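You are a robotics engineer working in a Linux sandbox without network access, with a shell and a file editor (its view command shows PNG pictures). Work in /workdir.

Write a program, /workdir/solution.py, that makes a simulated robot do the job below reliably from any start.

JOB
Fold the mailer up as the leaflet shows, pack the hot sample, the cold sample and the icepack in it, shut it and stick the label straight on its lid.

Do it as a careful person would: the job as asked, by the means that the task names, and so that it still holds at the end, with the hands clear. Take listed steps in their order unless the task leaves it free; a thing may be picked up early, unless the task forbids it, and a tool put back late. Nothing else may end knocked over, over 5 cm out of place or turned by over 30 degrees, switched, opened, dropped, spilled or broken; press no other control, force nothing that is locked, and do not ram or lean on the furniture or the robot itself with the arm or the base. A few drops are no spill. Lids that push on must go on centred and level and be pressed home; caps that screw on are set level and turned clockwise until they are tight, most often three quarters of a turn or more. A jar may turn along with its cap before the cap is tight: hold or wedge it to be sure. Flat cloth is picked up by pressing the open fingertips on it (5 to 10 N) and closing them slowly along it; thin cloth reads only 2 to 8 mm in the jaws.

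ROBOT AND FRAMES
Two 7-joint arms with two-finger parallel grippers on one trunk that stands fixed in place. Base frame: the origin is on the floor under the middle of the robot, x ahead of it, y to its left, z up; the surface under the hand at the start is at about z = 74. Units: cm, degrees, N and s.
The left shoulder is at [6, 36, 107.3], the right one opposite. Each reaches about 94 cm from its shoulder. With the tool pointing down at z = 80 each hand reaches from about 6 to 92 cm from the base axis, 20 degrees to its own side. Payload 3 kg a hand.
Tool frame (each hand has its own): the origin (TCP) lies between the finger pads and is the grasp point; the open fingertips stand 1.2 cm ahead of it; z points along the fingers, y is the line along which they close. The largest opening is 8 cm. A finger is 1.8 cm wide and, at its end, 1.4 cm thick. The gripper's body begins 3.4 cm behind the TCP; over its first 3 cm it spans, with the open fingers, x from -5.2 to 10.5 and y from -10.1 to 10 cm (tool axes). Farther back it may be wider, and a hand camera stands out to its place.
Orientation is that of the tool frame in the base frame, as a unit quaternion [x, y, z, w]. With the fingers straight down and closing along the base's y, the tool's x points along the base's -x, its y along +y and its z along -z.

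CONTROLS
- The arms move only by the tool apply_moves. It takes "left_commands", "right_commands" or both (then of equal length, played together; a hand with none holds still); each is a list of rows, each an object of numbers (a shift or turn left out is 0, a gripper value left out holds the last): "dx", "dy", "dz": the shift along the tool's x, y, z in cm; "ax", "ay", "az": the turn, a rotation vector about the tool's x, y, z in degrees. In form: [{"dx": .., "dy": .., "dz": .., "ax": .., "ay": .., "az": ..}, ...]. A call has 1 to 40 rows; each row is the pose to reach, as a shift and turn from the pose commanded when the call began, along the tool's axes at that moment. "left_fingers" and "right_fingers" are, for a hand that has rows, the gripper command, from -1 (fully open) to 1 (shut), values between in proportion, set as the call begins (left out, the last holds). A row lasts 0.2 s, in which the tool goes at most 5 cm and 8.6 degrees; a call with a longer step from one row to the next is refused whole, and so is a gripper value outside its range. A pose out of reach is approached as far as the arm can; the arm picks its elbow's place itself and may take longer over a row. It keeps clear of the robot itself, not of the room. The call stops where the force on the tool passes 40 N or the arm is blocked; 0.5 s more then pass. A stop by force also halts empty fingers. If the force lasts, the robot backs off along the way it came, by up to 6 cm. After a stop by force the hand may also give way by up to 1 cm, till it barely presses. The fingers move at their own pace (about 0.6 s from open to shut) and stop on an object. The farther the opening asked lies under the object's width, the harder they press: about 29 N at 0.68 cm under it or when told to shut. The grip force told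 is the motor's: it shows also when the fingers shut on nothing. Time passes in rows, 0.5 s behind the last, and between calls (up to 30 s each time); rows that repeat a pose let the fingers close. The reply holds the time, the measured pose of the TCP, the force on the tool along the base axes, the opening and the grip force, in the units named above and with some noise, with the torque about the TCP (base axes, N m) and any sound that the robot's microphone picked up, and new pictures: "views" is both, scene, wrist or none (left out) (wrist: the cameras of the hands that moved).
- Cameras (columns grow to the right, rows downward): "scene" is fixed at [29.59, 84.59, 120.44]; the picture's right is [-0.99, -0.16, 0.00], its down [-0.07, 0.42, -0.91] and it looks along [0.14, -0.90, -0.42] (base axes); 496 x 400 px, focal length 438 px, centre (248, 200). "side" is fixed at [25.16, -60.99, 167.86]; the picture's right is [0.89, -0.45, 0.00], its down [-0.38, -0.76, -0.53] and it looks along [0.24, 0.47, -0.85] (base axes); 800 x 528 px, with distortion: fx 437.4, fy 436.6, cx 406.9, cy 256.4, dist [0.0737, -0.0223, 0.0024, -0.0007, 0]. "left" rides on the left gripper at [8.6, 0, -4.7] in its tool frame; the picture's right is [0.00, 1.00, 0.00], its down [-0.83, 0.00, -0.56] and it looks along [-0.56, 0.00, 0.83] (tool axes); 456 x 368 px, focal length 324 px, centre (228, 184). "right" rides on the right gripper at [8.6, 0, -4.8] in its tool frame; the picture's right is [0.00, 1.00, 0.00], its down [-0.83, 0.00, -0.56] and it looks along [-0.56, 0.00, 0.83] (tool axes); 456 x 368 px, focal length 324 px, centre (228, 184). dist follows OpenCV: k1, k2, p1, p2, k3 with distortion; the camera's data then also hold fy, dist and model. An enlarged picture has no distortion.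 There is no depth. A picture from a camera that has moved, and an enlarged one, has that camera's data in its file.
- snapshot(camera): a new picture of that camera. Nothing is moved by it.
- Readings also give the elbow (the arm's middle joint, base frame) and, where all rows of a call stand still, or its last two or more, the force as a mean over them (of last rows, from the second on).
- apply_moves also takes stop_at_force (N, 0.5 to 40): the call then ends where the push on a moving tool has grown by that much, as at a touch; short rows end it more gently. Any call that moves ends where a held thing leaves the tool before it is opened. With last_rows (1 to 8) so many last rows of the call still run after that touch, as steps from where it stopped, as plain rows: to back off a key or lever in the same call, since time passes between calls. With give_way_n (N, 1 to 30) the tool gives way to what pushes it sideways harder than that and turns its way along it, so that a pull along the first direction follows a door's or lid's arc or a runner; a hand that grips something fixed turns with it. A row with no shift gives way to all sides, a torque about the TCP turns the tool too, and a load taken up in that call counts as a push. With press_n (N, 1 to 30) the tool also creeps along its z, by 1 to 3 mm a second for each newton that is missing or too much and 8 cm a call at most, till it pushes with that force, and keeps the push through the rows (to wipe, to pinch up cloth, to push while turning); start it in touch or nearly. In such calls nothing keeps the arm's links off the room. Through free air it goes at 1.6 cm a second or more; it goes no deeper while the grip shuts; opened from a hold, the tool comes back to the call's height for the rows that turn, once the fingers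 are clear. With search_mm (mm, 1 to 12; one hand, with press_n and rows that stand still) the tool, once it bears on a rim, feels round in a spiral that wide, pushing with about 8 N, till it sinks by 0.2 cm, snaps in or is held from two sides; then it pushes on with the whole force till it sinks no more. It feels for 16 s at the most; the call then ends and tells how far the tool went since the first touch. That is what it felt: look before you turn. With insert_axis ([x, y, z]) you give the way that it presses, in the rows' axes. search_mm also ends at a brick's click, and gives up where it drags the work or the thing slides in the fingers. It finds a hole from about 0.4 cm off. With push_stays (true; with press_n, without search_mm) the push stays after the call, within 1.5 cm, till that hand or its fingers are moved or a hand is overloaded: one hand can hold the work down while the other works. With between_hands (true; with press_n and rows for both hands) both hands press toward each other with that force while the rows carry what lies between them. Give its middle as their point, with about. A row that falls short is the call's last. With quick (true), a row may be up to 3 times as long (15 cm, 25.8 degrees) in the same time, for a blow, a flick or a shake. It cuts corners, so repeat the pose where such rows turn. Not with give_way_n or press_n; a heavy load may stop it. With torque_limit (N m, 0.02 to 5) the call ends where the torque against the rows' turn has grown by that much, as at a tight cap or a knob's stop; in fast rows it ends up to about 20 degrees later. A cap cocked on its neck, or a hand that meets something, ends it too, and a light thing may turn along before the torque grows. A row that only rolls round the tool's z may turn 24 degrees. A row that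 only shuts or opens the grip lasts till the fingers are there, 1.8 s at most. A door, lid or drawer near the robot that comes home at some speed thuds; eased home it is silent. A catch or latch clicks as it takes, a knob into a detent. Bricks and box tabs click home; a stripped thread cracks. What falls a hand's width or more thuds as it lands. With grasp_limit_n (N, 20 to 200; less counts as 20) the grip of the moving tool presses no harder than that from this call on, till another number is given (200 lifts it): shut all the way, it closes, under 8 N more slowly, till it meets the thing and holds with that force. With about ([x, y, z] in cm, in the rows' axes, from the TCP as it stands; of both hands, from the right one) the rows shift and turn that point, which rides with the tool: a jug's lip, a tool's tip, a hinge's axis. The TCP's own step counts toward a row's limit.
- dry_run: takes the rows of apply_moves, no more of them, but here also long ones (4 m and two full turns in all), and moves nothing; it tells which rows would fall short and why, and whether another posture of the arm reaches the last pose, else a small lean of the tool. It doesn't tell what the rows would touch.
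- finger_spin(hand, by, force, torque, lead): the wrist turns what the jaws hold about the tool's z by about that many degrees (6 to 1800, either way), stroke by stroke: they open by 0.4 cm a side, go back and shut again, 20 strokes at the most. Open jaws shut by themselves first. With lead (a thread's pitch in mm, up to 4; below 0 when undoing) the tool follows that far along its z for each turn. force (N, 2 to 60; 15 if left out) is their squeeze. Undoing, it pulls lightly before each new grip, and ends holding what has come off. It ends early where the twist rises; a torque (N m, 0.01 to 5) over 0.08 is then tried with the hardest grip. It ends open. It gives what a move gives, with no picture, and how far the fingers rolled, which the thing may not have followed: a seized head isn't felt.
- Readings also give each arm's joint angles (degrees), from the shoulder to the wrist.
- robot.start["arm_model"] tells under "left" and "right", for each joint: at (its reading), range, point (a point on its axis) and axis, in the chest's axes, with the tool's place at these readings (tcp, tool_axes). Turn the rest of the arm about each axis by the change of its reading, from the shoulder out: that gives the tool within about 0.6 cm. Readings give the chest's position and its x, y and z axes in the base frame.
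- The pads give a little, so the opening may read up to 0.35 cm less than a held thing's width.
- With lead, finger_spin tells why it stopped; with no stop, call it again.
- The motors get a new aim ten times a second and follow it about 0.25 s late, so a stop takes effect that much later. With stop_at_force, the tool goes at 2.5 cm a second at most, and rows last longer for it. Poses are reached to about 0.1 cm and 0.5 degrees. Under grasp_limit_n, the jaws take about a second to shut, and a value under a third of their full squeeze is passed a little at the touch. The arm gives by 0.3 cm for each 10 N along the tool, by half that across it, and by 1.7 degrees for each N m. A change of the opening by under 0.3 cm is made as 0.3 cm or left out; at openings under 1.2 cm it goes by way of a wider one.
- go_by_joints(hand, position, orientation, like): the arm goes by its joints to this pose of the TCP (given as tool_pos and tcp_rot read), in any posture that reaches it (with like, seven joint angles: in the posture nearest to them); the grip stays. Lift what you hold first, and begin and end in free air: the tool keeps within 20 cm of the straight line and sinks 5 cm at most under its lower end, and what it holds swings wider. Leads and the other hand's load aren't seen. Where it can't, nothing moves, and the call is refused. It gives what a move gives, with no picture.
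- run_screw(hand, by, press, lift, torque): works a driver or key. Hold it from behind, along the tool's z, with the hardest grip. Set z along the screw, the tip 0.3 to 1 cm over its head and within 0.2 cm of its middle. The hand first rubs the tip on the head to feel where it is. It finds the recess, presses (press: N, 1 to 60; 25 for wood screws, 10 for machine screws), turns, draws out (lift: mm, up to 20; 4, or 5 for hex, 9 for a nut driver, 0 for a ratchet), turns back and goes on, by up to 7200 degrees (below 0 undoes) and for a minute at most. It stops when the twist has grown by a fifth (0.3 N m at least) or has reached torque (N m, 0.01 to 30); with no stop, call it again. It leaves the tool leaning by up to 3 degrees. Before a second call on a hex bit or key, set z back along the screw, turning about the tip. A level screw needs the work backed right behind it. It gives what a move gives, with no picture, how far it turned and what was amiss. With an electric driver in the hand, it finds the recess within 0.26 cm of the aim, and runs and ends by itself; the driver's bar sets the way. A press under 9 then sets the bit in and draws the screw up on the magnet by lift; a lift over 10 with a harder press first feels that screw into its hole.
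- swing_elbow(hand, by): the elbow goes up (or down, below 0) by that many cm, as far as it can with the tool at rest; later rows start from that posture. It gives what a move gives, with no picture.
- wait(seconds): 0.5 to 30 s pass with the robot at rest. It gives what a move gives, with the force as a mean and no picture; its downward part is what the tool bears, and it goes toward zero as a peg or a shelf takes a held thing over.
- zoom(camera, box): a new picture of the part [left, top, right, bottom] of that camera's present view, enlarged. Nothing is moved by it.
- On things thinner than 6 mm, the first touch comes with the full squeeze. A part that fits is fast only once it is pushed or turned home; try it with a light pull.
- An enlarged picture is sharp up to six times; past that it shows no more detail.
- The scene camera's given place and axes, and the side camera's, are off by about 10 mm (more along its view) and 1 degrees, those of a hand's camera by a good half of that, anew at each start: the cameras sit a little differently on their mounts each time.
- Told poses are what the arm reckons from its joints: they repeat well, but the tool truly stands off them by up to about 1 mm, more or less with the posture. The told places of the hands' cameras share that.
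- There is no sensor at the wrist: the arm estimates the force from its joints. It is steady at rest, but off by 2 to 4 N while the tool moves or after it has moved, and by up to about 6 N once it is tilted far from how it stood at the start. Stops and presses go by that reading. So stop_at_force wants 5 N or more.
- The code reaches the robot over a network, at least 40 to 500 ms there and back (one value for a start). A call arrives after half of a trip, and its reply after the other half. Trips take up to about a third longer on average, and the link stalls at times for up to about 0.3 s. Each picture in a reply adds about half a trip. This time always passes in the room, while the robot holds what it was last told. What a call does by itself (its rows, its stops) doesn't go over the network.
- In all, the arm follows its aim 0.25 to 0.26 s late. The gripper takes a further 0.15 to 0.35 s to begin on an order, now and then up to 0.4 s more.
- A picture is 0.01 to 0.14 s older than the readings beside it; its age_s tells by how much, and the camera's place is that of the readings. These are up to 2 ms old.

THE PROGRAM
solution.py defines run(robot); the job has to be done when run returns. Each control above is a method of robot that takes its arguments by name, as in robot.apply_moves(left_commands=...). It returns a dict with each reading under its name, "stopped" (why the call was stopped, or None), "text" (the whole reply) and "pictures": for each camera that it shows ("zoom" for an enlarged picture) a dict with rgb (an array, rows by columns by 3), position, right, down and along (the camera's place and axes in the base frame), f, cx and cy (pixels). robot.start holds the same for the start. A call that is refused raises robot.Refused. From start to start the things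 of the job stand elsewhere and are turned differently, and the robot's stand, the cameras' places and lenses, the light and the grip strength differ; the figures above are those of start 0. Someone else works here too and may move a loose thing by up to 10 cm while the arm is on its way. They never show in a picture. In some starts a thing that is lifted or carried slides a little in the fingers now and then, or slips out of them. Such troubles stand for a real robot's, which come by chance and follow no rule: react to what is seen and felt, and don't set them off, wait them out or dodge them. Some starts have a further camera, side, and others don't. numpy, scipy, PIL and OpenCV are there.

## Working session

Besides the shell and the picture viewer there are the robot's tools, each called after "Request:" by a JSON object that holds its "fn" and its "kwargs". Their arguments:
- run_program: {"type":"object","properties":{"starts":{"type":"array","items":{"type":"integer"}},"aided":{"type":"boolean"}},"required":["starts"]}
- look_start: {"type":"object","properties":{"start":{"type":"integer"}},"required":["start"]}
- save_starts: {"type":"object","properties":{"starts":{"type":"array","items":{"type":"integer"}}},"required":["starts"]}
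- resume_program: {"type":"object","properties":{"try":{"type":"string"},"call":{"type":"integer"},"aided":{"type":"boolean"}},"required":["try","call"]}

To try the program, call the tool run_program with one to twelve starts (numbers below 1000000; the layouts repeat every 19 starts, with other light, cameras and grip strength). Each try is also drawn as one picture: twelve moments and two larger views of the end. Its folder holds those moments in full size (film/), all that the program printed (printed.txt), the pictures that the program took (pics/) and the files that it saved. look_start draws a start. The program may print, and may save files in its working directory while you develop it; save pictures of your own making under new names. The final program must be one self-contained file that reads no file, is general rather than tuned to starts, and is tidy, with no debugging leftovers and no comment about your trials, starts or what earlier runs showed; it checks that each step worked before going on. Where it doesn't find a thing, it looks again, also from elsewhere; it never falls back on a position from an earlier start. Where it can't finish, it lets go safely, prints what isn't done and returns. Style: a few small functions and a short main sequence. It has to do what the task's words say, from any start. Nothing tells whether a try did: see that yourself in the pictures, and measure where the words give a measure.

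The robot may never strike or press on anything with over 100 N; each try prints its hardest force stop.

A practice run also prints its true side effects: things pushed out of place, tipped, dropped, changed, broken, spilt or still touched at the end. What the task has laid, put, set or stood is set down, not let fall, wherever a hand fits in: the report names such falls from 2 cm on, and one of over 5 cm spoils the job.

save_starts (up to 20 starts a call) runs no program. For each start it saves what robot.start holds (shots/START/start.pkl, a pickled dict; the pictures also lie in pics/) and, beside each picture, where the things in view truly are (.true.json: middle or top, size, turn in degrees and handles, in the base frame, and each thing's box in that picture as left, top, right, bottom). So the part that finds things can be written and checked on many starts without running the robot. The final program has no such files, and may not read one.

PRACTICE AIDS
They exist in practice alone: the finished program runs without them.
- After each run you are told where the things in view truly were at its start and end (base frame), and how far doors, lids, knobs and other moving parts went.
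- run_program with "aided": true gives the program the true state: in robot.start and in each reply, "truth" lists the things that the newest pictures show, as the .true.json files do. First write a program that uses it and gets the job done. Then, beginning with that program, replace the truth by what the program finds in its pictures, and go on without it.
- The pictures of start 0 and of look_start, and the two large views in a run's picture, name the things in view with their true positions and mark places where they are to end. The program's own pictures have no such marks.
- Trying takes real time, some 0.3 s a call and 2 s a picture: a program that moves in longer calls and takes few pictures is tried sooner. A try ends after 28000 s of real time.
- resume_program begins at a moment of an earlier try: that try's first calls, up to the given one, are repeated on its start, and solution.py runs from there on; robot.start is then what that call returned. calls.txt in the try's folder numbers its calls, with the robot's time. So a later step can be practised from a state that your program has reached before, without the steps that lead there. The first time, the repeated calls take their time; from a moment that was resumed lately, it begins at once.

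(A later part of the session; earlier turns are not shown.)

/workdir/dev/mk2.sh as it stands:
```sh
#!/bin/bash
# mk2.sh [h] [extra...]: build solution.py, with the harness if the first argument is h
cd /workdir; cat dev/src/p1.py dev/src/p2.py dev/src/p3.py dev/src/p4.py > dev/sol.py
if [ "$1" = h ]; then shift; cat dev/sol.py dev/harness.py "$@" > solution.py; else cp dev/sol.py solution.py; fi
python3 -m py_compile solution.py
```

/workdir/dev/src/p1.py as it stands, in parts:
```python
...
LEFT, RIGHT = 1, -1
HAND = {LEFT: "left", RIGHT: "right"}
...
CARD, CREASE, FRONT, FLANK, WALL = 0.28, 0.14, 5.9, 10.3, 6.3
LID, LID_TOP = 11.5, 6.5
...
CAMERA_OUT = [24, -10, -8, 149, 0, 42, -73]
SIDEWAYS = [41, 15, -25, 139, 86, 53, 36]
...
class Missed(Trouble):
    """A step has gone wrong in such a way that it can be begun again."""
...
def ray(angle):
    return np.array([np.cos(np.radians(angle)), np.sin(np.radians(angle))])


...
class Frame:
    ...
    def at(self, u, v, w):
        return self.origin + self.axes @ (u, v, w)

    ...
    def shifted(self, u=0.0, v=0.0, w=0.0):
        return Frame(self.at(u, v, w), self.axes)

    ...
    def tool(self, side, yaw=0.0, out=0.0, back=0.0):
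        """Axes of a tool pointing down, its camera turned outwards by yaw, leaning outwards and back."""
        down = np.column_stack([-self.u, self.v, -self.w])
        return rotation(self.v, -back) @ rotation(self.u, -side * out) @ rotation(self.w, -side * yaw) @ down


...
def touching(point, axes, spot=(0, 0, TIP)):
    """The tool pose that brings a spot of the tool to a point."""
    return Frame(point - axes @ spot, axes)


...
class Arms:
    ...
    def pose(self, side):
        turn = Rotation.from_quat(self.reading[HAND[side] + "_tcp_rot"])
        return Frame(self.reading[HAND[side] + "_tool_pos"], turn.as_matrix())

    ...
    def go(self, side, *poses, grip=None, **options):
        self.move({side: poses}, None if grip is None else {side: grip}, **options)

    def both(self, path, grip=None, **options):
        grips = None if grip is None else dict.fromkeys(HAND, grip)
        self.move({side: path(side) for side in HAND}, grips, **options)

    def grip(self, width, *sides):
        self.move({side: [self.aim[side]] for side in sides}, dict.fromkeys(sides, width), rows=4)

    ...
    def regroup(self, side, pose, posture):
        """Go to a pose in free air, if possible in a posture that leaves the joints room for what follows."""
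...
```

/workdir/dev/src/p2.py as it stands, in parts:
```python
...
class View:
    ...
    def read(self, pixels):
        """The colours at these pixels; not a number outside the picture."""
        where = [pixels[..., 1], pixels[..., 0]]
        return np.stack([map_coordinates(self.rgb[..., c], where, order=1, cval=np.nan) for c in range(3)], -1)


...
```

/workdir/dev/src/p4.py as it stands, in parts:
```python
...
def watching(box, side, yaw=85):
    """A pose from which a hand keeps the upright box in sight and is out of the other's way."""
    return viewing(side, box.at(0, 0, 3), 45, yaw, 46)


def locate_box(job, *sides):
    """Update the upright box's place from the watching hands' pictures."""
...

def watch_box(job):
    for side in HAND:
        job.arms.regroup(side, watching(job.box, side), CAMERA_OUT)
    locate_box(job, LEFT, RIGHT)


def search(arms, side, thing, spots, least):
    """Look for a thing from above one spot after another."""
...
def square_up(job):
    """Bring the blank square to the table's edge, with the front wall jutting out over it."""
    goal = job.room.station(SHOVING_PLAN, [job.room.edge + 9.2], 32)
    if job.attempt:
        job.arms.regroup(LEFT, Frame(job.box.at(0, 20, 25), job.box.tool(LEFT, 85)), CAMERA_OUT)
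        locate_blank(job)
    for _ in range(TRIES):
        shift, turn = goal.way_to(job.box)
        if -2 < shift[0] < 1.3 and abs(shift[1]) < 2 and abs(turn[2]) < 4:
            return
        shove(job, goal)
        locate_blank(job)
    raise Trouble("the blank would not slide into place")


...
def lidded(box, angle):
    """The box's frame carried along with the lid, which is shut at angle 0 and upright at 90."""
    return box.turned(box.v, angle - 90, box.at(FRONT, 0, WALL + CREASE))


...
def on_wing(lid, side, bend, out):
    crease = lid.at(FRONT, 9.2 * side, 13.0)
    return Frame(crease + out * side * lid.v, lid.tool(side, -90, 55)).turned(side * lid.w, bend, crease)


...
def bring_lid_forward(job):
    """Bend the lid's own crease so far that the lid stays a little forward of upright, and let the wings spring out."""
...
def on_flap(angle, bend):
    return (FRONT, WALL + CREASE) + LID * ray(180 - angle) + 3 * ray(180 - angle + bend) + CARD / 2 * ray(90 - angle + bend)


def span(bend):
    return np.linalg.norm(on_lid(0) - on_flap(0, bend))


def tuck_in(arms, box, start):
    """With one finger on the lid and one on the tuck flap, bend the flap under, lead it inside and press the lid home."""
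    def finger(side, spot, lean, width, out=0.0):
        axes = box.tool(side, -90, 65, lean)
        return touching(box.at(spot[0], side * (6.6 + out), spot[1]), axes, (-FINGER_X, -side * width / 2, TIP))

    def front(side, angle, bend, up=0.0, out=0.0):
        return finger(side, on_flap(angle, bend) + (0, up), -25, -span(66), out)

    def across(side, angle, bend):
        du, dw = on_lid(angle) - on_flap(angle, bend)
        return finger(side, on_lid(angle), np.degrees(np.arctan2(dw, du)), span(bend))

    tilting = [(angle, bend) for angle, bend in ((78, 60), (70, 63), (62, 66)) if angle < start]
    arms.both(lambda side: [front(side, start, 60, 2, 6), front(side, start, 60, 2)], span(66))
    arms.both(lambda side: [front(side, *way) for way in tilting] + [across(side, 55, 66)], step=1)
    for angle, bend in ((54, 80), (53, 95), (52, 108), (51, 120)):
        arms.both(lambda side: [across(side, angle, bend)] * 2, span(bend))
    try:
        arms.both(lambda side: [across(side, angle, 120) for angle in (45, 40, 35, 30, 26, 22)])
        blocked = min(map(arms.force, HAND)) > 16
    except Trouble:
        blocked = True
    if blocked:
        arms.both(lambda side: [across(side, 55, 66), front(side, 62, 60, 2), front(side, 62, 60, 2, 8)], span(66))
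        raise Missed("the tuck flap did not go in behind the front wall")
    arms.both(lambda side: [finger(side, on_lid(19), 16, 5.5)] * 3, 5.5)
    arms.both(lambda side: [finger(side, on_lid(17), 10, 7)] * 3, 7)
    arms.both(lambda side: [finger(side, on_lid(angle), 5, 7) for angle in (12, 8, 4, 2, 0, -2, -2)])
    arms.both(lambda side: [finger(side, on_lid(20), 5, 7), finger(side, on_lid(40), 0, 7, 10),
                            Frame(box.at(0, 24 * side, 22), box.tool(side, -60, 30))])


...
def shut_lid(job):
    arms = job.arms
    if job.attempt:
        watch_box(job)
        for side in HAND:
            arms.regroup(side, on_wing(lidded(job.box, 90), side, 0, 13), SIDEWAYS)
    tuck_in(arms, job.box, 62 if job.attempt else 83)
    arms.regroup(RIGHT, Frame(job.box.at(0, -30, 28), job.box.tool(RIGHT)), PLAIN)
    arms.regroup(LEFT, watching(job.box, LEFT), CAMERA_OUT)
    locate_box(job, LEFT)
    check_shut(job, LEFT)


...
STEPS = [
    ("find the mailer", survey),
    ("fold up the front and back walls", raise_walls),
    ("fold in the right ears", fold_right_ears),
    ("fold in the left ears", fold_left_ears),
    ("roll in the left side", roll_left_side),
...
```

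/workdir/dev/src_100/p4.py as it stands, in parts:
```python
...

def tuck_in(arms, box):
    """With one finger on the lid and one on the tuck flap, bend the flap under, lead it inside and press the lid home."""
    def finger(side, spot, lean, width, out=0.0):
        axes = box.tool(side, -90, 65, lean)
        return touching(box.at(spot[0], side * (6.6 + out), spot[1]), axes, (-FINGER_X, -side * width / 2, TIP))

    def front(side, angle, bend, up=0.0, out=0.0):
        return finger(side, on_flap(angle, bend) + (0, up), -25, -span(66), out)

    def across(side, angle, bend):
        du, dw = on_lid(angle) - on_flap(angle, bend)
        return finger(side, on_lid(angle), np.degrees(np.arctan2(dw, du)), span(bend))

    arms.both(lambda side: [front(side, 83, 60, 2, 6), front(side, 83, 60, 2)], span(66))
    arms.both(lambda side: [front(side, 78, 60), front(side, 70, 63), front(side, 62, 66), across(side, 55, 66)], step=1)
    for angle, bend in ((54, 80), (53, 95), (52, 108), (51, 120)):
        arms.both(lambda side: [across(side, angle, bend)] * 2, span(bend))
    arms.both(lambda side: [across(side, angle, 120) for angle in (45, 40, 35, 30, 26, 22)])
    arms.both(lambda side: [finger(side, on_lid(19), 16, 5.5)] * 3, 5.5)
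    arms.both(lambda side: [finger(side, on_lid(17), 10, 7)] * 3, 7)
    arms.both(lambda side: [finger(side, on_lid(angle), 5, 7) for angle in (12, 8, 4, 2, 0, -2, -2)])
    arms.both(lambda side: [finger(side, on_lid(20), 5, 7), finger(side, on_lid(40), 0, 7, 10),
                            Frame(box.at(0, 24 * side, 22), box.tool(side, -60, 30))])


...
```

Request:
{"fn": "resume_program", "kwargs": {"try": "100_start8", "call": 218, "aided": true}}

```text
start 8: the program ran to its end; ended at 421 s after 24 calls; force stops 0; side effects: none; picture: runs/103_start8/film.png
truly, at the start (base frame, cm): mailer middle [41.1, 2.6, 74.1], turned -116.0 degrees; hot sample middle [59.9, 36.3, 75.2], turned 69.0 degrees; mailer inside top [41.5, 2.4, 74.3], turned -116.0 degrees; cold sample middle [52.8, 38.7, 75.2], turned 72.0 degrees; icepack middle [45.7, 41.1, 75.2], turned 75.0 degrees; label middle [53.0, -35.6, 81.5], turned -83.0 degrees; mailer back wall middle [49.3, -1.3, 74.1], turned to -0.0 degrees (shut 90.0, open 0.0); mailer lid middle [57.3, -5.2, 74.1], turned to -0.0 degrees (shut 90.0, open 0.0); mailer right back ear middle [43.7, -12.6, 74.1], turned to 0.0 degrees (shut 90.0, open 0.0); mailer right lid wing middle [52.4, -15.6, 74.1], turned to 0.0 degrees (shut 90.0, open 0.0); mailer left inner wall middle [50.0, 21.0, 74.1], turned to 0.0 degrees (shut 90.0, open 0.0); mailer left front ear middle [38.6, 17.8, 74.1], turned to -0.0 degrees (shut 90.0, open 0.0); mailer right outer wall middle [35.3, -9.6, 74.1], turned to -0.0 degrees (shut 90.0, open 0.0); mailer left wall top middle [48.5, 17.9, 74.1], turned to 0.0 degrees (shut 90.0, open 0.0); sample tray middle [52.8, 38.7, 74.4], turned 72.0 degrees; mailer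 left back ear middle [54.7, 10.1, 74.1], turned to 0.0 degrees (shut 90.0, open 0.0)
truly, at the end (base frame, cm): mailer middle [48.4, 0.3, 74.1], turned -91.0 degrees; hot sample middle [48.2, -5.4, 75.1], turned -180.0 degrees; mailer inside top [48.8, 0.3, 74.3], turned -91.0 degrees; cold sample middle [47.9, -0.3, 75.1], turned 179.0 degrees; icepack middle [47.6, 5.4, 75.1], turned -179.0 degrees; label middle [53.0, -35.6, 81.5], turned -83.0 degrees; label feeder middle [56.2, -35.2, 77.7], turned -83.0 degrees; mailer left lid wing middle [48.4, 9.1, 82.5], turned to 100.5 degrees (shut 90.0, open 0.0); mailer left wall top middle [48.5, 10.3, 80.5], turned to 80.4 degrees (shut 90.0, open 0.0); mailer right lid wing middle [48.2, -8.4, 82.5], turned to 103.1 degrees (shut 90.0, open 0.0); mailer tuck flap middle [42.7, 0.3, 87.6], turned to 47.1 degrees (shut 90.0, open 0.0); mailer right wall top middle [48.3, -9.7, 80.5], turned to 82.4 degrees (shut 90.0, open 0.0); mailer left outer wall middle [48.5, 10.6, 77.3], turned to 89.6 degrees (shut 90.0, open 0.0); mailer lid middle [49.8, 0.3, 84.2], turned to 48.1 degrees (shut 90.0, open 0.0); mailer left inner wall middle [48.5, 9.9, 77.5], turned to 98.8 degrees (shut 90.0, open 0.0); mailer right outer wall middle [48.3, -10.1, 77.3], turned to 89.6 degrees (shut 90.0, open 0.0)
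truly, parts that move: mailer back wall turns from 90 (shut) to 0 (open) degrees: -0 at the start, -0 to 138.1 on the way, 90.2 at the end; mailer lid turns from 90 (shut) to 0 (open) degrees: -0 at the start, -39.9 to 73.9 on the way, 48.1 at the end; mailer right back ear turns from 90 (shut) to 0 (open) degrees: 0 at the start, 0 to 154.7 on the way, 89.5 at the end; mailer right lid wing turns from 90 (shut) to 0 (open) degrees: 0 at the start, 0 to 172 on the way, 103.1 at the end; mailer left inner wall turns from 90 (shut) to 0 (open) degrees: 0 at the start, 0 to 113.8 on the way, 98.8 at the end; mailer left front ear turns from 90 (shut) to 0 (open) degrees: -0 at the start, -0 to 168.4 on the way, 89.5 at the end; mailer right outer wall turns from 90 (shut) to 0 (open) degrees: -0 at the start, -1 to 90.4 on the way, 89.6 at the end; mailer left wall top turns from 90 (shut) to 0 (open) degrees: 0 at the start, 0 to 99.3 on the way, 80.4 at the end
FAILED shut the lid Trouble('the lid is not down in the box')
```

```bash
cd /workdir; cat > /tmp/g.sh <<'EOF'
g() { cut -c1-460 | sed -E 's/ q\[[^]]*\] e-?[0-9]+//g; s/ t=[0-9.]+//; s/np.float64//g; s/\(the readings are.*//; s/; the commanded pose.*//; s/ (B=(89|9[01])|F=(89|90)|[LR][bf]e=(89|90)|[LR]iw=(88|89|9[0-9])|[LR]ow=90|[LR]wt=(8[0-9]|9[0-2])|tilt0)//g; s/^ *([0-9]+) ([a-z_]+:[0-9]+) [a-z_]+:[0-9]+/\1 \2/' | cut -c1-${1:-220}; }
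EOF
. /tmp/g.sh; cat runs/103_start8/log.txt | g; grep -n "newly_filled\|check_shut\|locate_box" dev/mock.py
```

```text
resumed 12 /workdir/runs/100_start8/steps.pkl
  2 bring_lid_forward:1327 L* F[-3, 0, -6] o0.71/12 R* F[0, 0, 0] o0.65/10 Lwing=172 lid=6 Rwing=172 tuck=60 box[0.  0.2 0.2] 0.2  
  3 bring_lid_forward:1328 L* F[-2, -1, -4] o3.61/0 R* F[0, 2, 1] o3.63/0 Lwing=101 Rwing=104 box[-0.9  0.2  0.1] 0.2  
STEP 12 old forward call=3 box[-1.5  0.2  0.1] 0.2 Lwing=101 Rwing=104 hot[-1.3 -5.3  1.1]/-179/0 col[-1.6 -0.3  1.1]/179/0 ice[-1.9  5.2  1.1]/-179/0 ((23.5), (46.7), (0.1))
6 tuck_in:1058 L* F[-2, 0, -5] o6.51/0 R* F[1, 1, 0] o6.53/0 Lwing=101 lid=2 Rwing=104 tuck=60 box[-1.5  0.2  0.1] 0.2  
7 tuck_in:1059 L* F[0, -2, -1] o6.53/0 R* F[0, 2, 4] o6.55/0 Lwing=101 lid=33 Rwing=103 tuck=78 box[-1.5  0.2  0.1] 0.2  
8 tuck_in:1061 L* F[-2, -2, -1] o6.09/1 R* F[-1, 2, 2] o5.96/0 Lwing=101 lid=37 Rwing=103 tuck=87 box[-0.9  0.3  0.1] 1.2  
9 tuck_in:1061 L* F[-1, -2, -2] o5.44/1 R* F[0, 2, 2] o5.38/0 Lwing=101 lid=42 Rwing=103 tuck=86 box[0.1 0.3 0.1] 0.2  
10 tuck_in:1061 L* F[-2, 1, -3] o4.85/0 R* F[-1, 2, 2] o4.79/0 Lwing=101 lid=46 Rwing=103 tuck=83 box[1.1 0.3 0.1] 1.2  
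11 tuck_in:1061 L* F[-2, -1, -3] o4.2/1 R* F[0, 2, 2] o4.2/0 Lwing=101 lid=48 Rwing=103 tuck=85 box[1.8 0.3 0.1] 0.2  
12 tuck_in:1063 L* F[-1, 0, -4] o4.2/0 R* F[-1, 1, 2] o4.2/0 Lwing=101 lid=72 Rwing=103 tuck=75 box[2.1 0.3 0.1] 0.2  
13 tuck_in:1070 L* F[-2, -1, -4] o5.48/0 R* F[2, 1, 1] o5.52/0 Lwing=101 lid=74 Rwing=103 tuck=60 box[2.  0.3 0.1] 0.2  
14 tuck_in:1071 L* F[-2, 0, -4] o6.99/0 R* F[1, 1, 1] o7.03/0 Lwing=101 Rwing=103 tuck=60 box[1.7 0.2 0.1] -0.8  
15 tuck_in:1072 L* F[-1, 0, 8] o7.03/1 R* F[0, 2, 14] o7.06/1 F=91 Lwing=101 Rwing=103 tuck=36 box[1.7 0.2 0.1] -0.8  
16 tuck_in:1073 L* F[-1, 0, -3] o6.99/0 R* F[-1, 2, 1] o7.03/0 Lwing=100 Rwing=103 tuck=47 box[1.7 0.2 0.1] -0.8  
17 regroup:230 L F[-2, 1, -2] o6.99/0 R* F[-1, 3, -1] o7.03/0 Lwing=100 lid=48 Rwing=103 tuck=47 box[1.7 0.2 0.1] -0.8  
18 regroup:230 L* F[0, 0, -1] o6.99/0 R F[-2, 1, -1] o7.03/0 Lwing=100 lid=48 Rwing=103 tuck=47 box[1.7 0.2 0.1] -0.8  
   fit [48.7   0.15 -0.88] 0.47 err[ 0.3  -0.15  0.12]
FAILED shut the lid Trouble('the lid is not down in the box') 
STEP 13 shut the lid call=20 box[-0.3  0.2  0.1] -0.1 Lwing=100 lid=48 Rwing=103 tuck=47 hot[-0.4 -5.6  1.1]/-179/0 col[-0.8 -0.5  1.1]/180/0 ice[-1.2  5.2  1.1]/-178/0 ((23.5), (48.7), (0.1))
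  23 withdraw:245 L* F[1, 1, -3] o7.98/0 R F[-2, 2, -1] o7.03/0 Lwing=100 lid=48 Rwing=103 tuck=47 box[-0.3  0.2  0.1] -0.1  
  24 withdraw:245 L F[1, 0, -1] o7.98/0 R* F[-2, 3, -1] o8.0/0 Lwing=100 lid=48 Rwing=103 tuck=47 box[-0.3  0.2  0.1] -0.1  
```

```bash
cd /workdir; cat > /tmp/ed.py <<'EOF'
def sub(path, a, b):
    s = open(path).read(); assert s.count(a) == 1, (a, s.count(a)); open(path, 'w').write(s.replace(a, b))
p1, p2, p3, p4 = (f'/workdir/dev/src/p{i}.py' for i in (1, 2, 3, 4))
EOF
python3 - <<'EOF'
exec(open('/tmp/ed.py').read())
sub(p4, "def tuck_in(arms, box, start):", "def tuck_in(arms, box):")
sub(p4, '''    tilting = [(angle, bend) for angle, bend in ((78, 60), (70, 63), (62, 66)) if angle < start]
    arms.both(lambda side: [front(side, start, 60, 2, 6), front(side, start, 60, 2)], span(66))
    arms.both(lambda side: [front(side, *way) for way in tilting] + [across(side, 55, 66)], step=1)
''', '''    arms.both(lambda side: [front(side, 83, 60, 2, 6), front(side, 83, 60, 2)], span(66))
    arms.both(lambda side: [front(side, 78, 60), front(side, 70, 63), front(side, 62, 66), across(side, 55, 66)], step=1)
''')
sub(p4, '''    try:
        arms.both(lambda side: [across(side, angle, 120) for angle in (45, 40, 35, 30, 26, 22)])
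        blocked = min(map(arms.force, HAND)) > 16
    except Trouble:
        blocked = True
    if blocked:
        arms.both(lambda side: [across(side, 55, 66), front(side, 62, 60, 2), front(side, 62, 60, 2, 8)], span(66))
        raise Missed("the tuck flap did not go in behind the front wall")
''', '''    arms.both(lambda side: [across(side, angle, 120) for angle in (45, 40, 35, 30, 26, 22)])
''')
sub(p4, '''    if job.attempt:
        watch_box(job)
        for side in HAND:
            arms.regroup(side, on_wing(lidded(job.box, 90), side, 0, 13), SIDEWAYS)
    tuck_in(arms, job.box, 62 if job.attempt else 83)
''', '''    tuck_in(arms, job.box)
''')
sub(p4, '''def watch_box(job):
    for side in HAND:
        job.arms.regroup(side, watching(job.box, side), CAMERA_OUT)
    locate_box(job, LEFT, RIGHT)


''', '')
sub(p4, '''    watch_box(job)
    take_hold''', '''    arms.regroup(LEFT, watching(job.box, LEFT), CAMERA_OUT)
    locate_box(job, LEFT, RIGHT)
    take_hold''')
sub(p4, '''    return (FRONT, WALL + CREASE) + LID * ray(180 - angle) + 3 * ray(180 - angle + bend) + CARD / 2 * ray(90 - angle + bend)
''', '''    crease, lever = (FRONT, WALL + CREASE) + LID * ray(180 - angle), np.interp(bend, [95, 120], [3.7, 3])
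    return crease + lever * ray(180 - angle + bend) + CARD / 2 * ray(90 - angle + bend)
''')
EOF
cat > dev/x2.py <<'EOF'

LAST = 14
def fw(job):
    bring_lid_forward(job)
    job.box = job.box.shifted(0.9)
STEPS[12] = ('forward', fw)
EOF
dev/mk2.sh h dev/x2.py
```

```text
(no output)
```

Request:
{"fn": "resume_program", "kwargs": {"try": "100_start8", "call": 218, "aided": true}}

```text
start 8: the program ran to its end; ended at 420 s after 23 calls; force stops 0; side effects: none; picture: runs/104_start8/film.png
truly, at the start (base frame, cm): mailer middle [41.1, 2.6, 74.1], turned -116.0 degrees; hot sample middle [59.9, 36.3, 75.2], turned 69.0 degrees; mailer inside top [41.5, 2.4, 74.3], turned -116.0 degrees; cold sample middle [52.8, 38.7, 75.2], turned 72.0 degrees; icepack middle [45.7, 41.1, 75.2], turned 75.0 degrees; label middle [53.0, -35.6, 81.5], turned -83.0 degrees; mailer back wall middle [49.3, -1.3, 74.1], turned to -0.0 degrees (shut 90.0, open 0.0); mailer lid middle [57.3, -5.2, 74.1], turned to -0.0 degrees (shut 90.0, open 0.0); mailer right back ear middle [43.7, -12.6, 74.1], turned to 0.0 degrees (shut 90.0, open 0.0); mailer right lid wing middle [52.4, -15.6, 74.1], turned to 0.0 degrees (shut 90.0, open 0.0); mailer left inner wall middle [50.0, 21.0, 74.1], turned to 0.0 degrees (shut 90.0, open 0.0); mailer left front ear middle [38.6, 17.8, 74.1], turned to -0.0 degrees (shut 90.0, open 0.0); mailer right outer wall middle [35.3, -9.6, 74.1], turned to -0.0 degrees (shut 90.0, open 0.0); mailer left wall top middle [48.5, 17.9, 74.1], turned to 0.0 degrees (shut 90.0, open 0.0); sample tray middle [52.8, 38.7, 74.4], turned 72.0 degrees; mailer left back ear middle [54.7, 10.1, 74.1], turned to 0.0 degrees (shut 90.0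, open 0.0)
truly, at the end (base frame, cm): label middle [53.0, -35.6, 81.5], turned -83.0 degrees; label feeder middle [56.2, -35.2, 77.7], turned -83.0 degrees; mailer left wall top middle [46.3, 10.4, 80.5], turned to 80.7 degrees (shut 90.0, open 0.0); mailer right wall top middle [46.4, -9.7, 80.5], turned to 82.6 degrees (shut 90.0, open 0.0); mailer left outer wall middle [46.3, 10.7, 77.3], turned to 89.6 degrees (shut 90.0, open 0.0); mailer left lid wing middle [46.3, 9.1, 77.9], turned to 100.7 degrees (shut 90.0, open 0.0); mailer left inner wall middle [46.3, 10.0, 77.5], turned to 98.6 degrees (shut 90.0, open 0.0); mailer right outer wall middle [46.4, -10.0, 77.3], turned to 89.6 degrees (shut 90.0, open 0.0); mailer right inner wall middle [46.4, -9.3, 77.4], turned to 96.7 degrees (shut 90.0, open 0.0); mailer right lid wing middle [46.5, -8.3, 77.9], turned to 103.3 degrees (shut 90.0, open 0.0); mailer lid middle [46.4, 0.4, 80.2], turned to 91.1 degrees (shut 90.0, open 0.0); sample tray middle [52.9, 38.7, 74.4], turned 72.0 degrees; mailer front wall middle [40.4, 0.3, 77.3], turned to 89.2 degrees (shut 90.0, open 0.0); mailer tuck flap middle [40.7, 0.3, 77.2], turned to 88.5 degrees (shut 90.0, open 0.0); mailer back wall middle [52.2, 0.4, 77.3], turned to 91.2 degrees (shut 90.0, open 0.0)
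truly, parts that move: mailer back wall turns from 90 (shut) to 0 (open) degrees: -0 at the start, -0 to 91.2 on the way, 91.2 at the end; mailer lid turns from 90 (shut) to 0 (open) degrees: -0 at the start, -19.5 to 91.1 on the way, 91.1 at the end; mailer right back ear turns from 90 (shut) to 0 (open) degrees: 0 at the start, 0 to 89.5 on the way, 89.5 at the end; mailer right lid wing turns from 90 (shut) to 0 (open) degrees: 0 at the start, 0 to 172 on the way, 103.3 at the end; mailer left inner wall turns from 90 (shut) to 0 (open) degrees: 0 at the start, 0 to 99 on the way, 98.6 at the end; mailer left front ear turns from 90 (shut) to 0 (open) degrees: -0 at the start, -0 to 89.5 on the way, 89.5 at the end; mailer right outer wall turns from 90 (shut) to 0 (open) degrees: -0 at the start, -0 to 89.6 on the way, 89.6 at the end; mailer left wall top turns from 90 (shut) to 0 (open) degrees: 0 at the start, 0 to 80.7 on the way, 80.7 at the end
```

```bash
cd /workdir; . /tmp/g.sh; cat runs/104_start8/log.txt | g | sed -E 's/ [LR]wing=10.//g'; sed -i 's/shifted(0.9)/shifted(-0.5)/' dev/x2.py; dev/mk2.sh h dev/x2.py
```

```text
resumed 12 /workdir/runs/100_start8/steps.pkl
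2 bring_lid_forward:1022 L* F[-3, -1, -5] o0.71/12 R* F[0, 1, -1] o0.65/10 Lwing=172 lid=6 Rwing=172 tuck=60 box[-0.1  0.2  0.2] 0.2  
3 bring_lid_forward:1023 L* F[0, 0, -3] o3.61/0 R* F[0, 1, 0] o3.65/0 Lwing=144 lid=2 Rwing=139 tuck=60 box[0.1 0.2 0.1] 0.2  
4 bring_lid_forward:1024 L* F[-1, -1, -4] o3.61/0 R* F[-1, 3, -1] o3.57/0 box[0.  0.2 0.1] 0.2  
STEP 12 forward call=4 box[-0.9  0.2  0.1] 0.2 hot[-0.7 -5.3  1.1]/-180/0 col[-1.  -0.3  1.1]/179/0 ice[-1.2  5.2  1.1]/-179/0 ((23.5), (47.0), (0.1))
7 tuck_in:1053 L* F[-1, 1, -5] o7.01/0 R* F[0, 1, 1] o7.08/0 lid=7 tuck=60 box[-0.9  0.2  0.1] 0.2  
8 tuck_in:1054 L* F[0, -1, -5] o7.01/0 R* F[1, 1, 3] o7.08/0 lid=29 tuck=80 box[-0.9  0.2  0.1] 0.2  
9 tuck_in:1056 L* F[-2, 1, -4] o6.53/0 R* F[0, 2, 3] o6.51/1 lid=30 tuck=93 box[-0.9  0.2  0.1] 0.2  
10 tuck_in:1056 L* F[-1, -1, -2] o5.75/0 R* F[1, 1, 1] o5.8/0 lid=33 tuck=101 box[-0.4  0.3  0.1] 0.2  
11 tuck_in:1056 L* F[-3, -1, -2] o4.85/3 R* F[2, 0, 2] o4.94/1 lid=33 tuck=115 box[-0.5  0.3  0.1] 0.2  
12 tuck_in:1056 L* F[-6, 1, 2] o4.7/19 R* F[-1, 1, 6] o4.79/21 lid=34 tuck=115 box[-0.4  0.3  0.2] 0.2  
13 tuck_in:1057 L* F[-4, -1, -1] o4.47/10 R* F[-1, 2, 5] o4.54/10 tuck=115 box[-0.1  0.2  0.1] 0.2  
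14 tuck_in:1058 L* F[-2, -1, -3] o5.5/0 R* F[1, 2, 2] o5.52/0 tuck=104 box[-0.3  0.2  0.1] -0.8  
15 tuck_in:1059 L* F[-1, 0, -4] o6.99/0 R* F[2, 0, -2] o7.03/0 tuck=103 box[-0.7  0.3  0.1] 0.2  
16 tuck_in:1060 L* F[-3, -2, -4] o6.99/0 R* F[1, 1, 5] o7.03/0 box[-0.7  0.3  0.1] 0.2  
17 tuck_in:1061 L* F[0, 0, -4] o6.99/0 R* F[-1, 2, -1] o7.03/0 box[-0.7  0.3  0.1] 0.2  
18 regroup:230 L F[0, 0, -3] o6.99/0 R* F[-2, 3, -1] o7.03/0 lid=91 tuck=88 box[-0.7  0.3  0.1] 0.2  
19 regroup:230 L* F[-3, 0, -3] o6.99/0 R F[-2, 1, -1] o7.03/0 lid=91 box[-0.7  0.3  0.1] 0.2  
   fit [46.39  0.24  0.14] 1.0 err[ 0.09 -0.16  0.14]
STEP 13 shut the lid call=21 box[-0.1  0.2  0.1] -0.1 lid=91 tuck=88 hot[ 0.4 -5.5  1.1]/-179/0 col[ 0.  -0.4  1.1]/180/0 ice[-0.4  5.2  1.1]/-178/0 ((23.5), (46.4), (0.2))
```

Request:
{"fn": "resume_program", "kwargs": {"try": "100_start8", "call": 218, "aided": true}}

```text
start 8: the program ran to its end; ended at 421 s after 23 calls; force stops 0; side effects: none; picture: runs/105_start8/film.png
truly, at the start (base frame, cm): mailer middle [41.1, 2.6, 74.1], turned -116.0 degrees; hot sample middle [59.9, 36.3, 75.2], turned 69.0 degrees; mailer inside top [41.5, 2.4, 74.3], turned -116.0 degrees; cold sample middle [52.8, 38.7, 75.2], turned 72.0 degrees; icepack middle [45.7, 41.1, 75.2], turned 75.0 degrees; label middle [53.0, -35.6, 81.5], turned -83.0 degrees; mailer back wall middle [49.3, -1.3, 74.1], turned to -0.0 degrees (shut 90.0, open 0.0); mailer lid middle [57.3, -5.2, 74.1], turned to -0.0 degrees (shut 90.0, open 0.0); mailer right back ear middle [43.7, -12.6, 74.1], turned to 0.0 degrees (shut 90.0, open 0.0); mailer right lid wing middle [52.4, -15.6, 74.1], turned to 0.0 degrees (shut 90.0, open 0.0); mailer left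 inner wall middle [50.0, 21.0, 74.1], turned to 0.0 degrees (shut 90.0, open 0.0); mailer left front ear middle [38.6, 17.8, 74.1], turned to -0.0 degrees (shut 90.0, open 0.0); mailer right outer wall middle [35.3, -9.6, 74.1], turned to -0.0 degrees (shut 90.0, open 0.0); mailer left wall top middle [48.5, 17.9, 74.1], turned to 0.0 degrees (shut 90.0, open 0.0); sample tray middle [52.8, 38.7, 74.4], turned 72.0 degrees; mailer left back ear middle [54.7, 10.1, 74.1], turned to 0.0 degrees (shut 90.0, open 0.0)
truly, at the end (base frame, cm): label middle [53.0, -35.6, 81.5], turned -83.0 degrees; label feeder middle [56.2, -35.2, 77.7], turned -83.0 degrees; mailer left wall top middle [44.9, 10.1, 80.5], turned to 80.7 degrees (shut 90.0, open 0.0); mailer right wall top middle [45.1, -9.9, 80.5], turned to 82.5 degrees (shut 90.0, open 0.0); mailer left outer wall middle [44.9, 10.4, 77.3], turned to 89.6 degrees (shut 90.0, open 0.0); mailer left lid wing middle [45.0, 8.8, 77.9], turned to 100.7 degrees (shut 90.0, open 0.0); mailer left inner wall middle [44.9, 9.7, 77.5], turned to 98.6 degrees (shut 90.0, open 0.0); mailer right outer wall middle [45.1, -10.3, 77.3], turned to 89.6 degrees (shut 90.0, open 0.0); mailer right inner wall middle [45.1, -9.6, 77.4], turned to 96.8 degrees (shut 90.0, open 0.0); mailer right lid wing middle [45.1, -8.6, 77.9], turned to 103.2 degrees (shut 90.0, open 0.0); mailer lid middle [45.0, 0.1, 80.2], turned to 91.1 degrees (shut 90.0, open 0.0); sample tray middle [52.9, 38.7, 74.4], turned 72.0 degrees; mailer front wall middle [39.1, 0.0, 77.3], turned to 89.2 degrees (shut 90.0, open 0.0); mailer tuck flap middle [39.4, 0.0, 77.2], turned to 88.5 degrees (shut 90.0, open 0.0); mailer back wall middle [50.8, 0.1, 77.3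], turned to 91.2 degrees (shut 90.0, open 0.0)
truly, parts that move: mailer back wall turns from 90 (shut) to 0 (open) degrees: -0 at the start, -0 to 91.2 on the way, 91.2 at the end; mailer lid turns from 90 (shut) to 0 (open) degrees: -0 at the start, -19.5 to 91.1 on the way, 91.1 at the end; mailer right back ear turns from 90 (shut) to 0 (open) degrees: 0 at the start, 0 to 89.5 on the way, 89.5 at the end; mailer right lid wing turns from 90 (shut) to 0 (open) degrees: 0 at the start, 0 to 172 on the way, 103.2 at the end; mailer left inner wall turns from 90 (shut) to 0 (open) degrees: 0 at the start, 0 to 99 on the way, 98.6 at the end; mailer left front ear turns from 90 (shut) to 0 (open) degrees: -0 at the start, -0 to 89.5 on the way, 89.5 at the end; mailer right outer wall turns from 90 (shut) to 0 (open) degrees: -0 at the start, -0 to 89.6 on the way, 89.6 at the end; mailer left wall top turns from 90 (shut) to 0 (open) degrees: 0 at the start, 0 to 80.7 on the way, 80.7 at the end
```

```bash
cd /workdir; . /tmp/g.sh; cat runs/105_start8/log.txt | g | sed -E 's/ [LR]wing=10.//g'
```

```text
resumed 12 /workdir/runs/100_start8/steps.pkl
2 bring_lid_forward:1022 L* F[-3, -1, -5] o0.71/12 R* F[0, 1, 0] o0.65/10 Lwing=172 lid=6 Rwing=172 tuck=60 box[-0.1  0.2  0.2] 0.2  
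3 bring_lid_forward:1023 L* F[-2, -1, -4] o3.61/0 R* F[-1, 1, 0] o3.65/0 Lwing=144 lid=2 Rwing=139 tuck=60 box[0.  0.2 0.1] 0.2  
4 bring_lid_forward:1024 L* F[-2, -1, -6] o3.61/0 R* F[1, 3, -1] o3.57/0 box[-0.1  0.1  0.1] -0.8  
STEP 12 forward call=4 box[0.4 0.1 0.1] -0.8 hot[ 0.5 -5.4  1.1]/180/0 col[ 0.3 -0.4  1.1]/178/0 ice[0.1 5.1 1.1]/-180/0 ((23.5), (45.6), (0.1))
7 tuck_in:1053 L* F[-2, 0, -3] o7.01/0 R* F[0, 1, 2] o7.08/0 lid=7 tuck=60 box[0.4 0.1 0.1] -0.8  
8 tuck_in:1054 L* F[0, -2, -1] o7.01/0 R* F[2, 2, 3] o7.08/0 lid=35 tuck=63 box[0.3 0.1 0.2] -0.8  
9 tuck_in:1056 L* F[-1, 1, -5] o6.53/0 R* F[2, 2, 4] o6.51/0 lid=35 tuck=79 box[0.1 0.1 0.1] 0.2  
10 tuck_in:1056 L* F[-2, -1, -4] o5.73/0 R* F[-1, 1, 3] o5.75/1 lid=34 tuck=100 box[-0.3  0.   0.1] -0.8  
11 tuck_in:1056 L* F[-1, 1, -2] o4.81/0 R* F[-1, 1, 2] o4.94/4 lid=34 tuck=113 box[-0.3  0.   0.1] -0.8  
12 tuck_in:1056 L* F[-4, -2, 1] o4.64/15 R* F[-4, 0, 4] o4.68/18 lid=34 tuck=115 box[-0.2  0.   0.1] -0.8  
13 tuck_in:1057 L* F[-3, -1, 0] o4.45/10 R* F[-1, 2, 4] o4.47/9 lid=66 tuck=115 box[0.  0.  0.1] 0.2  
14 tuck_in:1058 L* F[-2, -1, -4] o5.54/0 R* F[2, 1, 1] o5.48/0 box[-0.2  0.   0.1] -0.8  
15 tuck_in:1059 L* F[-1, 0, -4] o6.95/0 R* F[2, 2, 1] o6.99/0 tuck=103 box[-0.6  0.   0.1] 0.2  
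16 tuck_in:1060 L* F[0, 0, -4] o6.95/0 R* F[0, 1, 5] o6.99/0 box[-0.6  0.   0.1] 0.2  
17 tuck_in:1061 L* F[-2, -1, -4] o6.95/0 R* F[-2, 2, -2] o6.97/0 box[-0.6  0.   0.1] 0.2  
18 regroup:230 L F[0, 0, -3] o6.95/0 R* F[-2, 3, -1] o6.97/0 lid=91 tuck=88 box[-0.6  0.   0.1] 0.2  
19 regroup:230 L* F[0, 0, -4] o6.95/0 R F[-2, 2, 0] o6.97/0 lid=91 box[-0.6  0.   0.1] 0.2  
   fit [45.1  -0.06  0.12] 1.0 err[ 0.1  -0.16  0.12]
STEP 13 shut the lid call=21 box[-0.1  0.2  0.1] -0.1 lid=91 tuck=88 hot[ 0.4 -5.5  1.1]/-179/0 col[ 0.2 -0.4  1.1]/180/0 ice[-0.1  5.3  1.1]/-179/0 ((23.5), (45.1), (-0.1))
```

```bash
cd /workdir; sed -i 's/\[95, 120\], \[3.7, 3\]/[95, 120], [3.5, 3]/' dev/src/p4.py; cat > dev/x2.py <<'EOF'

LAST = 14
DROPS = {-5.1: 1.5, 0: 16}
real_put_in = put_in
def put_in(job, wanted):
    if job.attempt or wanted not in DROPS: return real_put_in(job, wanted)
    arms, box, v = job.arms, job.box, DROPS[wanted]
    arms.go(LEFT, touching(box.at(-1.5 * min(1, v / 15), v, 9.5), box.tool(LEFT, 0, -2 * wanted, 6)))
    arms.grip(6, LEFT)
    raise Missed('simulated slip')
EOF
dev/mk2.sh h dev/x2.py; grep "STEP 7" runs/100_start11/log.txt | cut -c1-60
```

```text
STEP 7 crease the tuck flap call=133 t=250.6 box[0.  0.3 0.1
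```

Request:
{"fn": "resume_program", "kwargs": {"try": "100_start11", "call": 133, "aided": true}}

```text
start 11: the program ran to its end; ended at 351 s after 69 calls; force stops 0; side effects: sample hot was dropped, not set down; sample cold was dropped, not set down; hot sample was let fall 7 cm into its place; cold sample was let fall 8 cm into its place; picture: runs/106_start11/film.png
truly, at the start (base frame, cm): mailer middle [52.8, -8.0, 74.1], turned -93.0 degrees; hot sample middle [55.3, 41.4, 75.2], turned -106.0 degrees; mailer inside top [53.2, -8.0, 74.3], turned -93.0 degrees; cold sample middle [62.6, 39.7, 75.2], turned -103.0 degrees; icepack middle [69.9, 38.0, 75.2], turned -100.0 degrees; label middle [60.4, -36.9, 81.5], turned -110.0 degrees; mailer left inner wall middle [53.7, 12.4, 74.1], turned to 0.0 degrees (shut 90.0, open 0.0); mailer left wall top middle [53.6, 8.9, 74.1], turned to 0.0 degrees (shut 90.0, open 0.0); mailer back wall middle [61.9, -8.4, 74.1], turned to -0.0 degrees (shut 90.0, open 0.0); mailer left front ear middle [44.5, 5.0, 74.1], turned to -0.0 degrees (shut 90.0, open 0.0); mailer right back ear middle [61.2, -21.0, 74.1], turned to 0.0 degrees (shut 90.0, open 0.0); mailer left outer wall middle [53.4, 5.5, 74.1], turned to -0.0 degrees (shut 90.0, open 0.0); mailer lid middle [70.7, -8.8, 74.1], turned to -0.0 degrees (shut 90.0, open 0.0); mailer right lid wing middle [70.3, -20.4, 74.1], turned to 0.0 degrees (shut 90.0, open 0.0); mailer right outer wall middle [52.2, -21.5, 74.1], turned to -0.0 degrees (shut 90.0, open 0.0); sample tray middle [62.6, 39.7, 74.4], turned -103.0 degrees
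truly, at the end (base frame, cm): mailer middle [46.0, 0.2, 74.1], turned -90.0 degrees; hot sample middle [46.3, 1.7, 75.1], turned 3.0 degrees; mailer inside top [46.4, 0.2, 74.3], turned -90.0 degrees; cold sample middle [44.6, 16.4, 74.8], turned 0.0 degrees; icepack middle [69.9, 38.0, 75.2], turned -100.0 degrees; label middle [60.4, -36.9, 81.5], turned -110.0 degrees; mailer left wall top middle [46.0, 10.2, 80.5], turned to 85.6 degrees (shut 90.0, open 0.0); mailer left lid wing middle [53.9, 11.7, 85.9], turned to 0.2 degrees (shut 90.0, open 0.0); mailer left outer wall middle [46.0, 10.5, 77.3], turned to 89.6 degrees (shut 90.0, open 0.0); mailer left front ear middle [42.7, 10.2, 77.2], turned to 89.5 degrees (shut 90.0, open 0.0); mailer left inner wall middle [46.0, 9.8, 77.4], turned to 93.7 degrees (shut 90.0, open 0.0); mailer left back ear middle [49.3, 10.2, 77.2], turned to 89.5 degrees (shut 90.0, open 0.0); mailer lid middle [53.9, 0.2, 85.9], turned to -18.4 degrees (shut 90.0, open 0.0); mailer tuck flap middle [54.0, 0.2, 93.5], turned to 56.5 degrees (shut 90.0, open 0.0); mailer front wall middle [40.1, 0.2, 77.3], turned to 90.3 degrees (shut 90.0, open 0.0); mailer back wall middle [51.9, 0.2, 77.3], turned to 89.2 degrees (shut 90.0, open 0.0)
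truly, parts that move: mailer left inner wall turns from 90 (shut) to 0 (open) degrees: 0 at the start, 0 to 103.9 on the way, 93.7 at the end; mailer left wall top turns from 90 (shut) to 0 (open) degrees: 0 at the start, 0 to 99.2 on the way, 85.6 at the end; mailer back wall turns from 90 (shut) to 0 (open) degrees: -0 at the start, -0 to 138.1 on the way, 89.2 at the end; mailer left front ear turns from 90 (shut) to 0 (open) degrees: -0 at the start, -0 to 167.8 on the way, 89.5 at the end; mailer right back ear turns from 90 (shut) to 0 (open) degrees: 0 at the start, 0 to 154.1 on the way, 89.5 at the end; mailer left outer wall turns from 90 (shut) to 0 (open) degrees: -0 at the start, -3.3 to 90.4 on the way, 89.6 at the end; mailer lid turns from 90 (shut) to 0 (open) degrees: -0 at the start, -40.5 to 4.3 on the way, -18.4 at the end; mailer right lid wing turns from 90 (shut) to 0 (open) degrees: 0 at the start, 0 to 0.1 on the way, 0.1 at the end
missed pack the hot sample simulated slip
missed pack the cold sample simulated slip
missed pack the cold sample the fingers did not get down beside the cold sample
missed pack the cold sample the fingers did not get down beside the cold sample
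missed pack the cold sample the fingers did not get down beside the cold sample
FAILED pack the cold sample Missed('the fingers did not get down beside the cold sample')
```

```bash
cd /workdir; . /tmp/g.sh; sed -n '1,/STEP 10/p' runs/106_start11/log.txt | g | sed -E 's/ R F[^o]*o[^ ]*//; s/ lid=-1.//; s/ tuck=6.//'; grep -E "STEP 1[1-3]|FAIL" runs/106_start11/log.txt | g
```

```text
resumed 8 /workdir/runs/100_start11/steps.pkl
  2 pack:936 L F[-1, -1, -4] o2.5/0 R* F[1, -2, 1] o8.0/0 box[0.  0.3 0.1] 0.0  
3 search:564 L* F[-1, -1, -2] o8.0/0 box[0.  0.3 0.1] 0.0  
   find hot sample [  55.17   41.32 -106.  ] 0.81 err[-0.13 -0.08 -0.  ]
5 pick_up:896 L* F[-2, 1, -1] o6.2/0 box[0.  0.3 0.1] 0.0  
   find hot sample [  55.22   41.58 -106.  ] 0.88 err[-0.08  0.18 -0.  ]
7 pick_up:900 L* F[0, 2, -1] o6.2/0 box[0.  0.3 0.1] 0.0  
8 feel:225 L* F[0, 0, -1] o6.2/0 box[0.  0.3 0.1] 0.0  
9 pick_up:903 L* F[1, 0, -1] o3.9/38 box[0.  0.3 0.1] 0.0  
10 pick_up:907 L* F[-1, 2, -1] o3.86/37 box[0.  0.3 0.1] 0.0  
   fit [46.12  0.52  0.46] 0.76 err[0.12 0.22 0.46]
12 put_in:1313 L* F[-1, 2, -1] o3.86/36 box[-0.1 -0.2  0.1] -0.5  
13 put_in:1314 L* F[-1, 3, -2] o5.97/0 box[-0.1 -0.2  0.1] -0.5  
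MISSED pack the hot sample simulated slip
  14 withdraw:245 L* F[1, 0, -2] o7.49/0 box[-0.1 -0.2  0.1] -0.5  
  15 withdraw:245 L F[1, 0, -1] o7.49/0 R* F[0, -1, 1] o8.0/0 box[-0.1 -0.2  0.1] -0.5  
  16 pack:936 L F[2, 0, -2] o7.49/0 R* F[0, 0, 2] o8.0/0 box[-0.1 -0.2  0.1] -0.5  
17 newly_filled:928 L* F[0, 0, -2] o7.96/0 tuck=56 box[-0.1 -0.2  0.1] -0.5  
   filled True [-0.5, 0.0, 0.5, 1.0, 1.5, 2.0, 2.5, 3.0]
STEP 8 pack the hot sample call=18 box[-0.1 -0.2  0.1] -0.5 tuck=56 hot[0.2 1.3 1.1]/3/0 ((33.5), (46.1), (0.5))
  21 pack:936 L F[-1, -1, -2] o7.96/0 R* F[0, 0, 1] o8.0/0 tuck=56 box[-0.1 -0.2  0.1] -0.5  
22 search:564 L* F[0, -1, -2] o7.96/0 tuck=56 box[-0.1 -0.2  0.1] -0.5  
   find cold sample [  62.52   39.69 -106.  ] 0.77 err[-0.08 -0.01 -3.  ]
24 pick_up:896 L* F[-2, 0, -1] o6.16/0 tuck=56 box[-0.1 -0.2  0.1] -0.5  
   find cold sample [  62.56   39.79 -102.  ] 0.86 err[-0.04  0.09  1.  ]
26 pick_up:900 L* F[0, -1, -1] o6.16/0 tuck=56 box[-0.1 -0.2  0.1] -0.5  
27 feel:225 L* F[1, -1, 0] o6.16/0 tuck=56 box[-0.1 -0.2  0.1] -0.5  
28 pick_up:903 L* F[0, 1, -2] o3.9/38 tuck=56 box[-0.1 -0.2  0.1] -0.5  
29 pick_up:907 L* F[2, 0, -2] o3.9/38 tuck=56 box[-0.1 -0.2  0.1] -0.5  
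   fit [46.13  0.35  0.44] 0.86 err[0.13 0.05 0.44]
31 put_in:1313 L* F[-1, 2, -2] o3.9/38 tuck=56 box[-0.1 -0.1  0.1] -0.4  
32 put_in:1314 L* F[-1, 2, -2] o6.01/0 tuck=56 box[-0.1 -0.1  0.1] -0.4  
MISSED pack the cold sample simulated slip
  33 withdraw:245 L* F[0, 0, -2] o7.53/0 tuck=56 box[-0.1 -0.1  0.1] -0.4  
  34 withdraw:245 L F[0, 0, -2] o7.53/0 R* F[-1, 2, 1] o8.0/0 tuck=56 box[-0.1 -0.1  0.1] -0.4  
  35 pack:936 L F[0, 1, -3] o7.53/0 R* F[-1, -1, 1] o8.0/0 tuck=56 box[-0.1 -0.1  0.1] -0.4  
36 newly_filled:928 L* F[0, 0, -2] o8.0/0 tuck=56 box[-0.1 -0.1  0.1] -0.4  
   filled False [-0.5, 0.0, 0.5, 1.0, 1.5, 2.0, 2.5, 3.0]
38 search:564 L* F[0, -1, -2] o8.0/0 tuck=56 box[-0.1 -0.1  0.1] -0.4  
   find cold sample [44.73 16.68  3.  ] 0.81 err[0.13 0.28 3.  ]
40 pick_up:896 L* F[0, 2, -1] o6.2/0 tuck=56 box[-0.1 -0.1  0.1] -0.4  
   find cold sample [44.31 16.31  1.  ] 0.79 err[-0.29 -0.09  1.  ]
42 pick_up:900 L* F[-1, 3, -2] o6.2/0 tuck=56 box[-0.1 -0.1  0.1] -0.4  
43 feel:225 L* F[0, 0, 0] o6.2/0 box[-0.1 -0.1  0.1] -0.4  !!["stopped in row 6 (left hand): the force on the tool changed by as much as was asked
MISSED pack the cold sample the fingers did not get down beside the cold sample
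  44 withdraw:245 L* F[0, 0, -4] o7.68/0 tuck=56 box[-0.1 -0.2  0.1] -0.4  
  45 withdraw:245 L F[-1, 1, -2] o7.68/0 R* F[1, 1, 2] o8.0/0 tuck=56 box[-0.1 -0.2  0.1] -0.4  
  46 pack:936 L F[-1, 0, -2] o7.68/0 R* F[-1, -1, 1] o8.0/0 tuck=56 box[-0.1 -0.2  0.1] -0.4  
47 newly_filled:928 L* F[0, -1, -3] o8.0/0 tuck=56 box[-0.1 -0.2  0.1] -0.4  
   filled False [-0.5, 0.0, 0.5, 1.0, 1.5, 2.0, 2.5, 3.0]
49 search:564 L* F[1, -1, -3] o8.0/0 tuck=56 box[-0.1 -0.2  0.1] -0.4  
   find cold sample [44.73 16.57  5.  ] 0.82 err[0.13 0.17 5.  ]
51 pick_up:896 L* F[0, 1, -2] o6.2/0 tuck=56 box[-0.1 -0.2  0.1] -0.4  
   find cold sample [44.35 16.34 -1.  ] 0.78 err[-0.25 -0.06 -1.  ]
53 pick_up:900 L* F[-2, 0, -3] o6.2/0 tuck=56 box[-0.1 -0.2  0.1] -0.4  
54 feel:225 L* F[-1, 0, -3] o6.2/0 box[-0.1 -0.2  0.1] -0.4  !!["stopped in row 5 (left hand): the force on the tool changed by as much as was asked
MISSED pack the cold sample the fingers did not get down beside the cold sample
  55 withdraw:245 L* F[0, 0, -2] o7.68/0 tuck=56 box[-0.1 -0.2  0.1] -0.4  
  56 withdraw:245 L F[-1, 1, -2] o7.68/0 R* F[0, 1, 1] o8.0/0 tuck=56 box[-0.1 -0.2  0.1] -0.4  
  57 pack:936 L F[0, 1, -2] o7.68/0 R* F[1, 1, 1] o8.0/0 tuck=56 box[-0.1 -0.2  0.1] -0.4  
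58 newly_filled:928 L* F[0, -1, 0] o8.0/0 tuck=56 box[-0.1 -0.2  0.1] -0.4  
   filled False [-0.5, 0.0, 0.5, 1.0, 1.5, 2.0, 2.5, 3.0]
60 search:564 L* F[1, -1, -3] o8.0/0 tuck=56 box[-0.1 -0.2  0.1] -0.4  
   find cold sample [44.78 16.68  3.  ] 0.83 err[0.18 0.28 3.  ]
62 pick_up:896 L* F[1, 0, 0] o6.2/0 tuck=56 box[-0.1 -0.2  0.1] -0.4  
   find cold sample [44.29 16.36  1.  ] 0.79 err[-0.31 -0.04  1.  ]
64 pick_up:900 L* F[0, 2, -1] o6.2/0 tuck=56 box[-0.1 -0.2  0.1] -0.4  
65 feel:225 L* F[-1, 2, 1] o6.2/0 box[-0.1 -0.2  0.1] -0.4  !!["stopped in row 6 (left hand): the force on the tool changed by as much as was asked
MISSED pack the cold sample the fingers did not get down beside the cold sample
FAILED pack the cold sample Missed('the fingers did not get down beside the cold sample') 
STEP 9 pack the cold sample call=65 box[-0.1 -0.2  0.1] -0.4 hot[0.2 1.3 1.1]/3/0 ((33.5), (46.1), (0.4))
  68 withdraw:245 L* F[1, 0, -2] o7.68/0 tuck=56 box[-0.1 -0.2  0.1] -0.4  
  69 withdraw:245 L F[0, 1, -3] o7.68/0 R* F[-1, 0, 0] o8.0/0 tuck=56 box[-0.1 -0.2  0.1] -0.4  
FAILED pack the cold sample Missed('the fingers did not get down beside the cold sample') 
```

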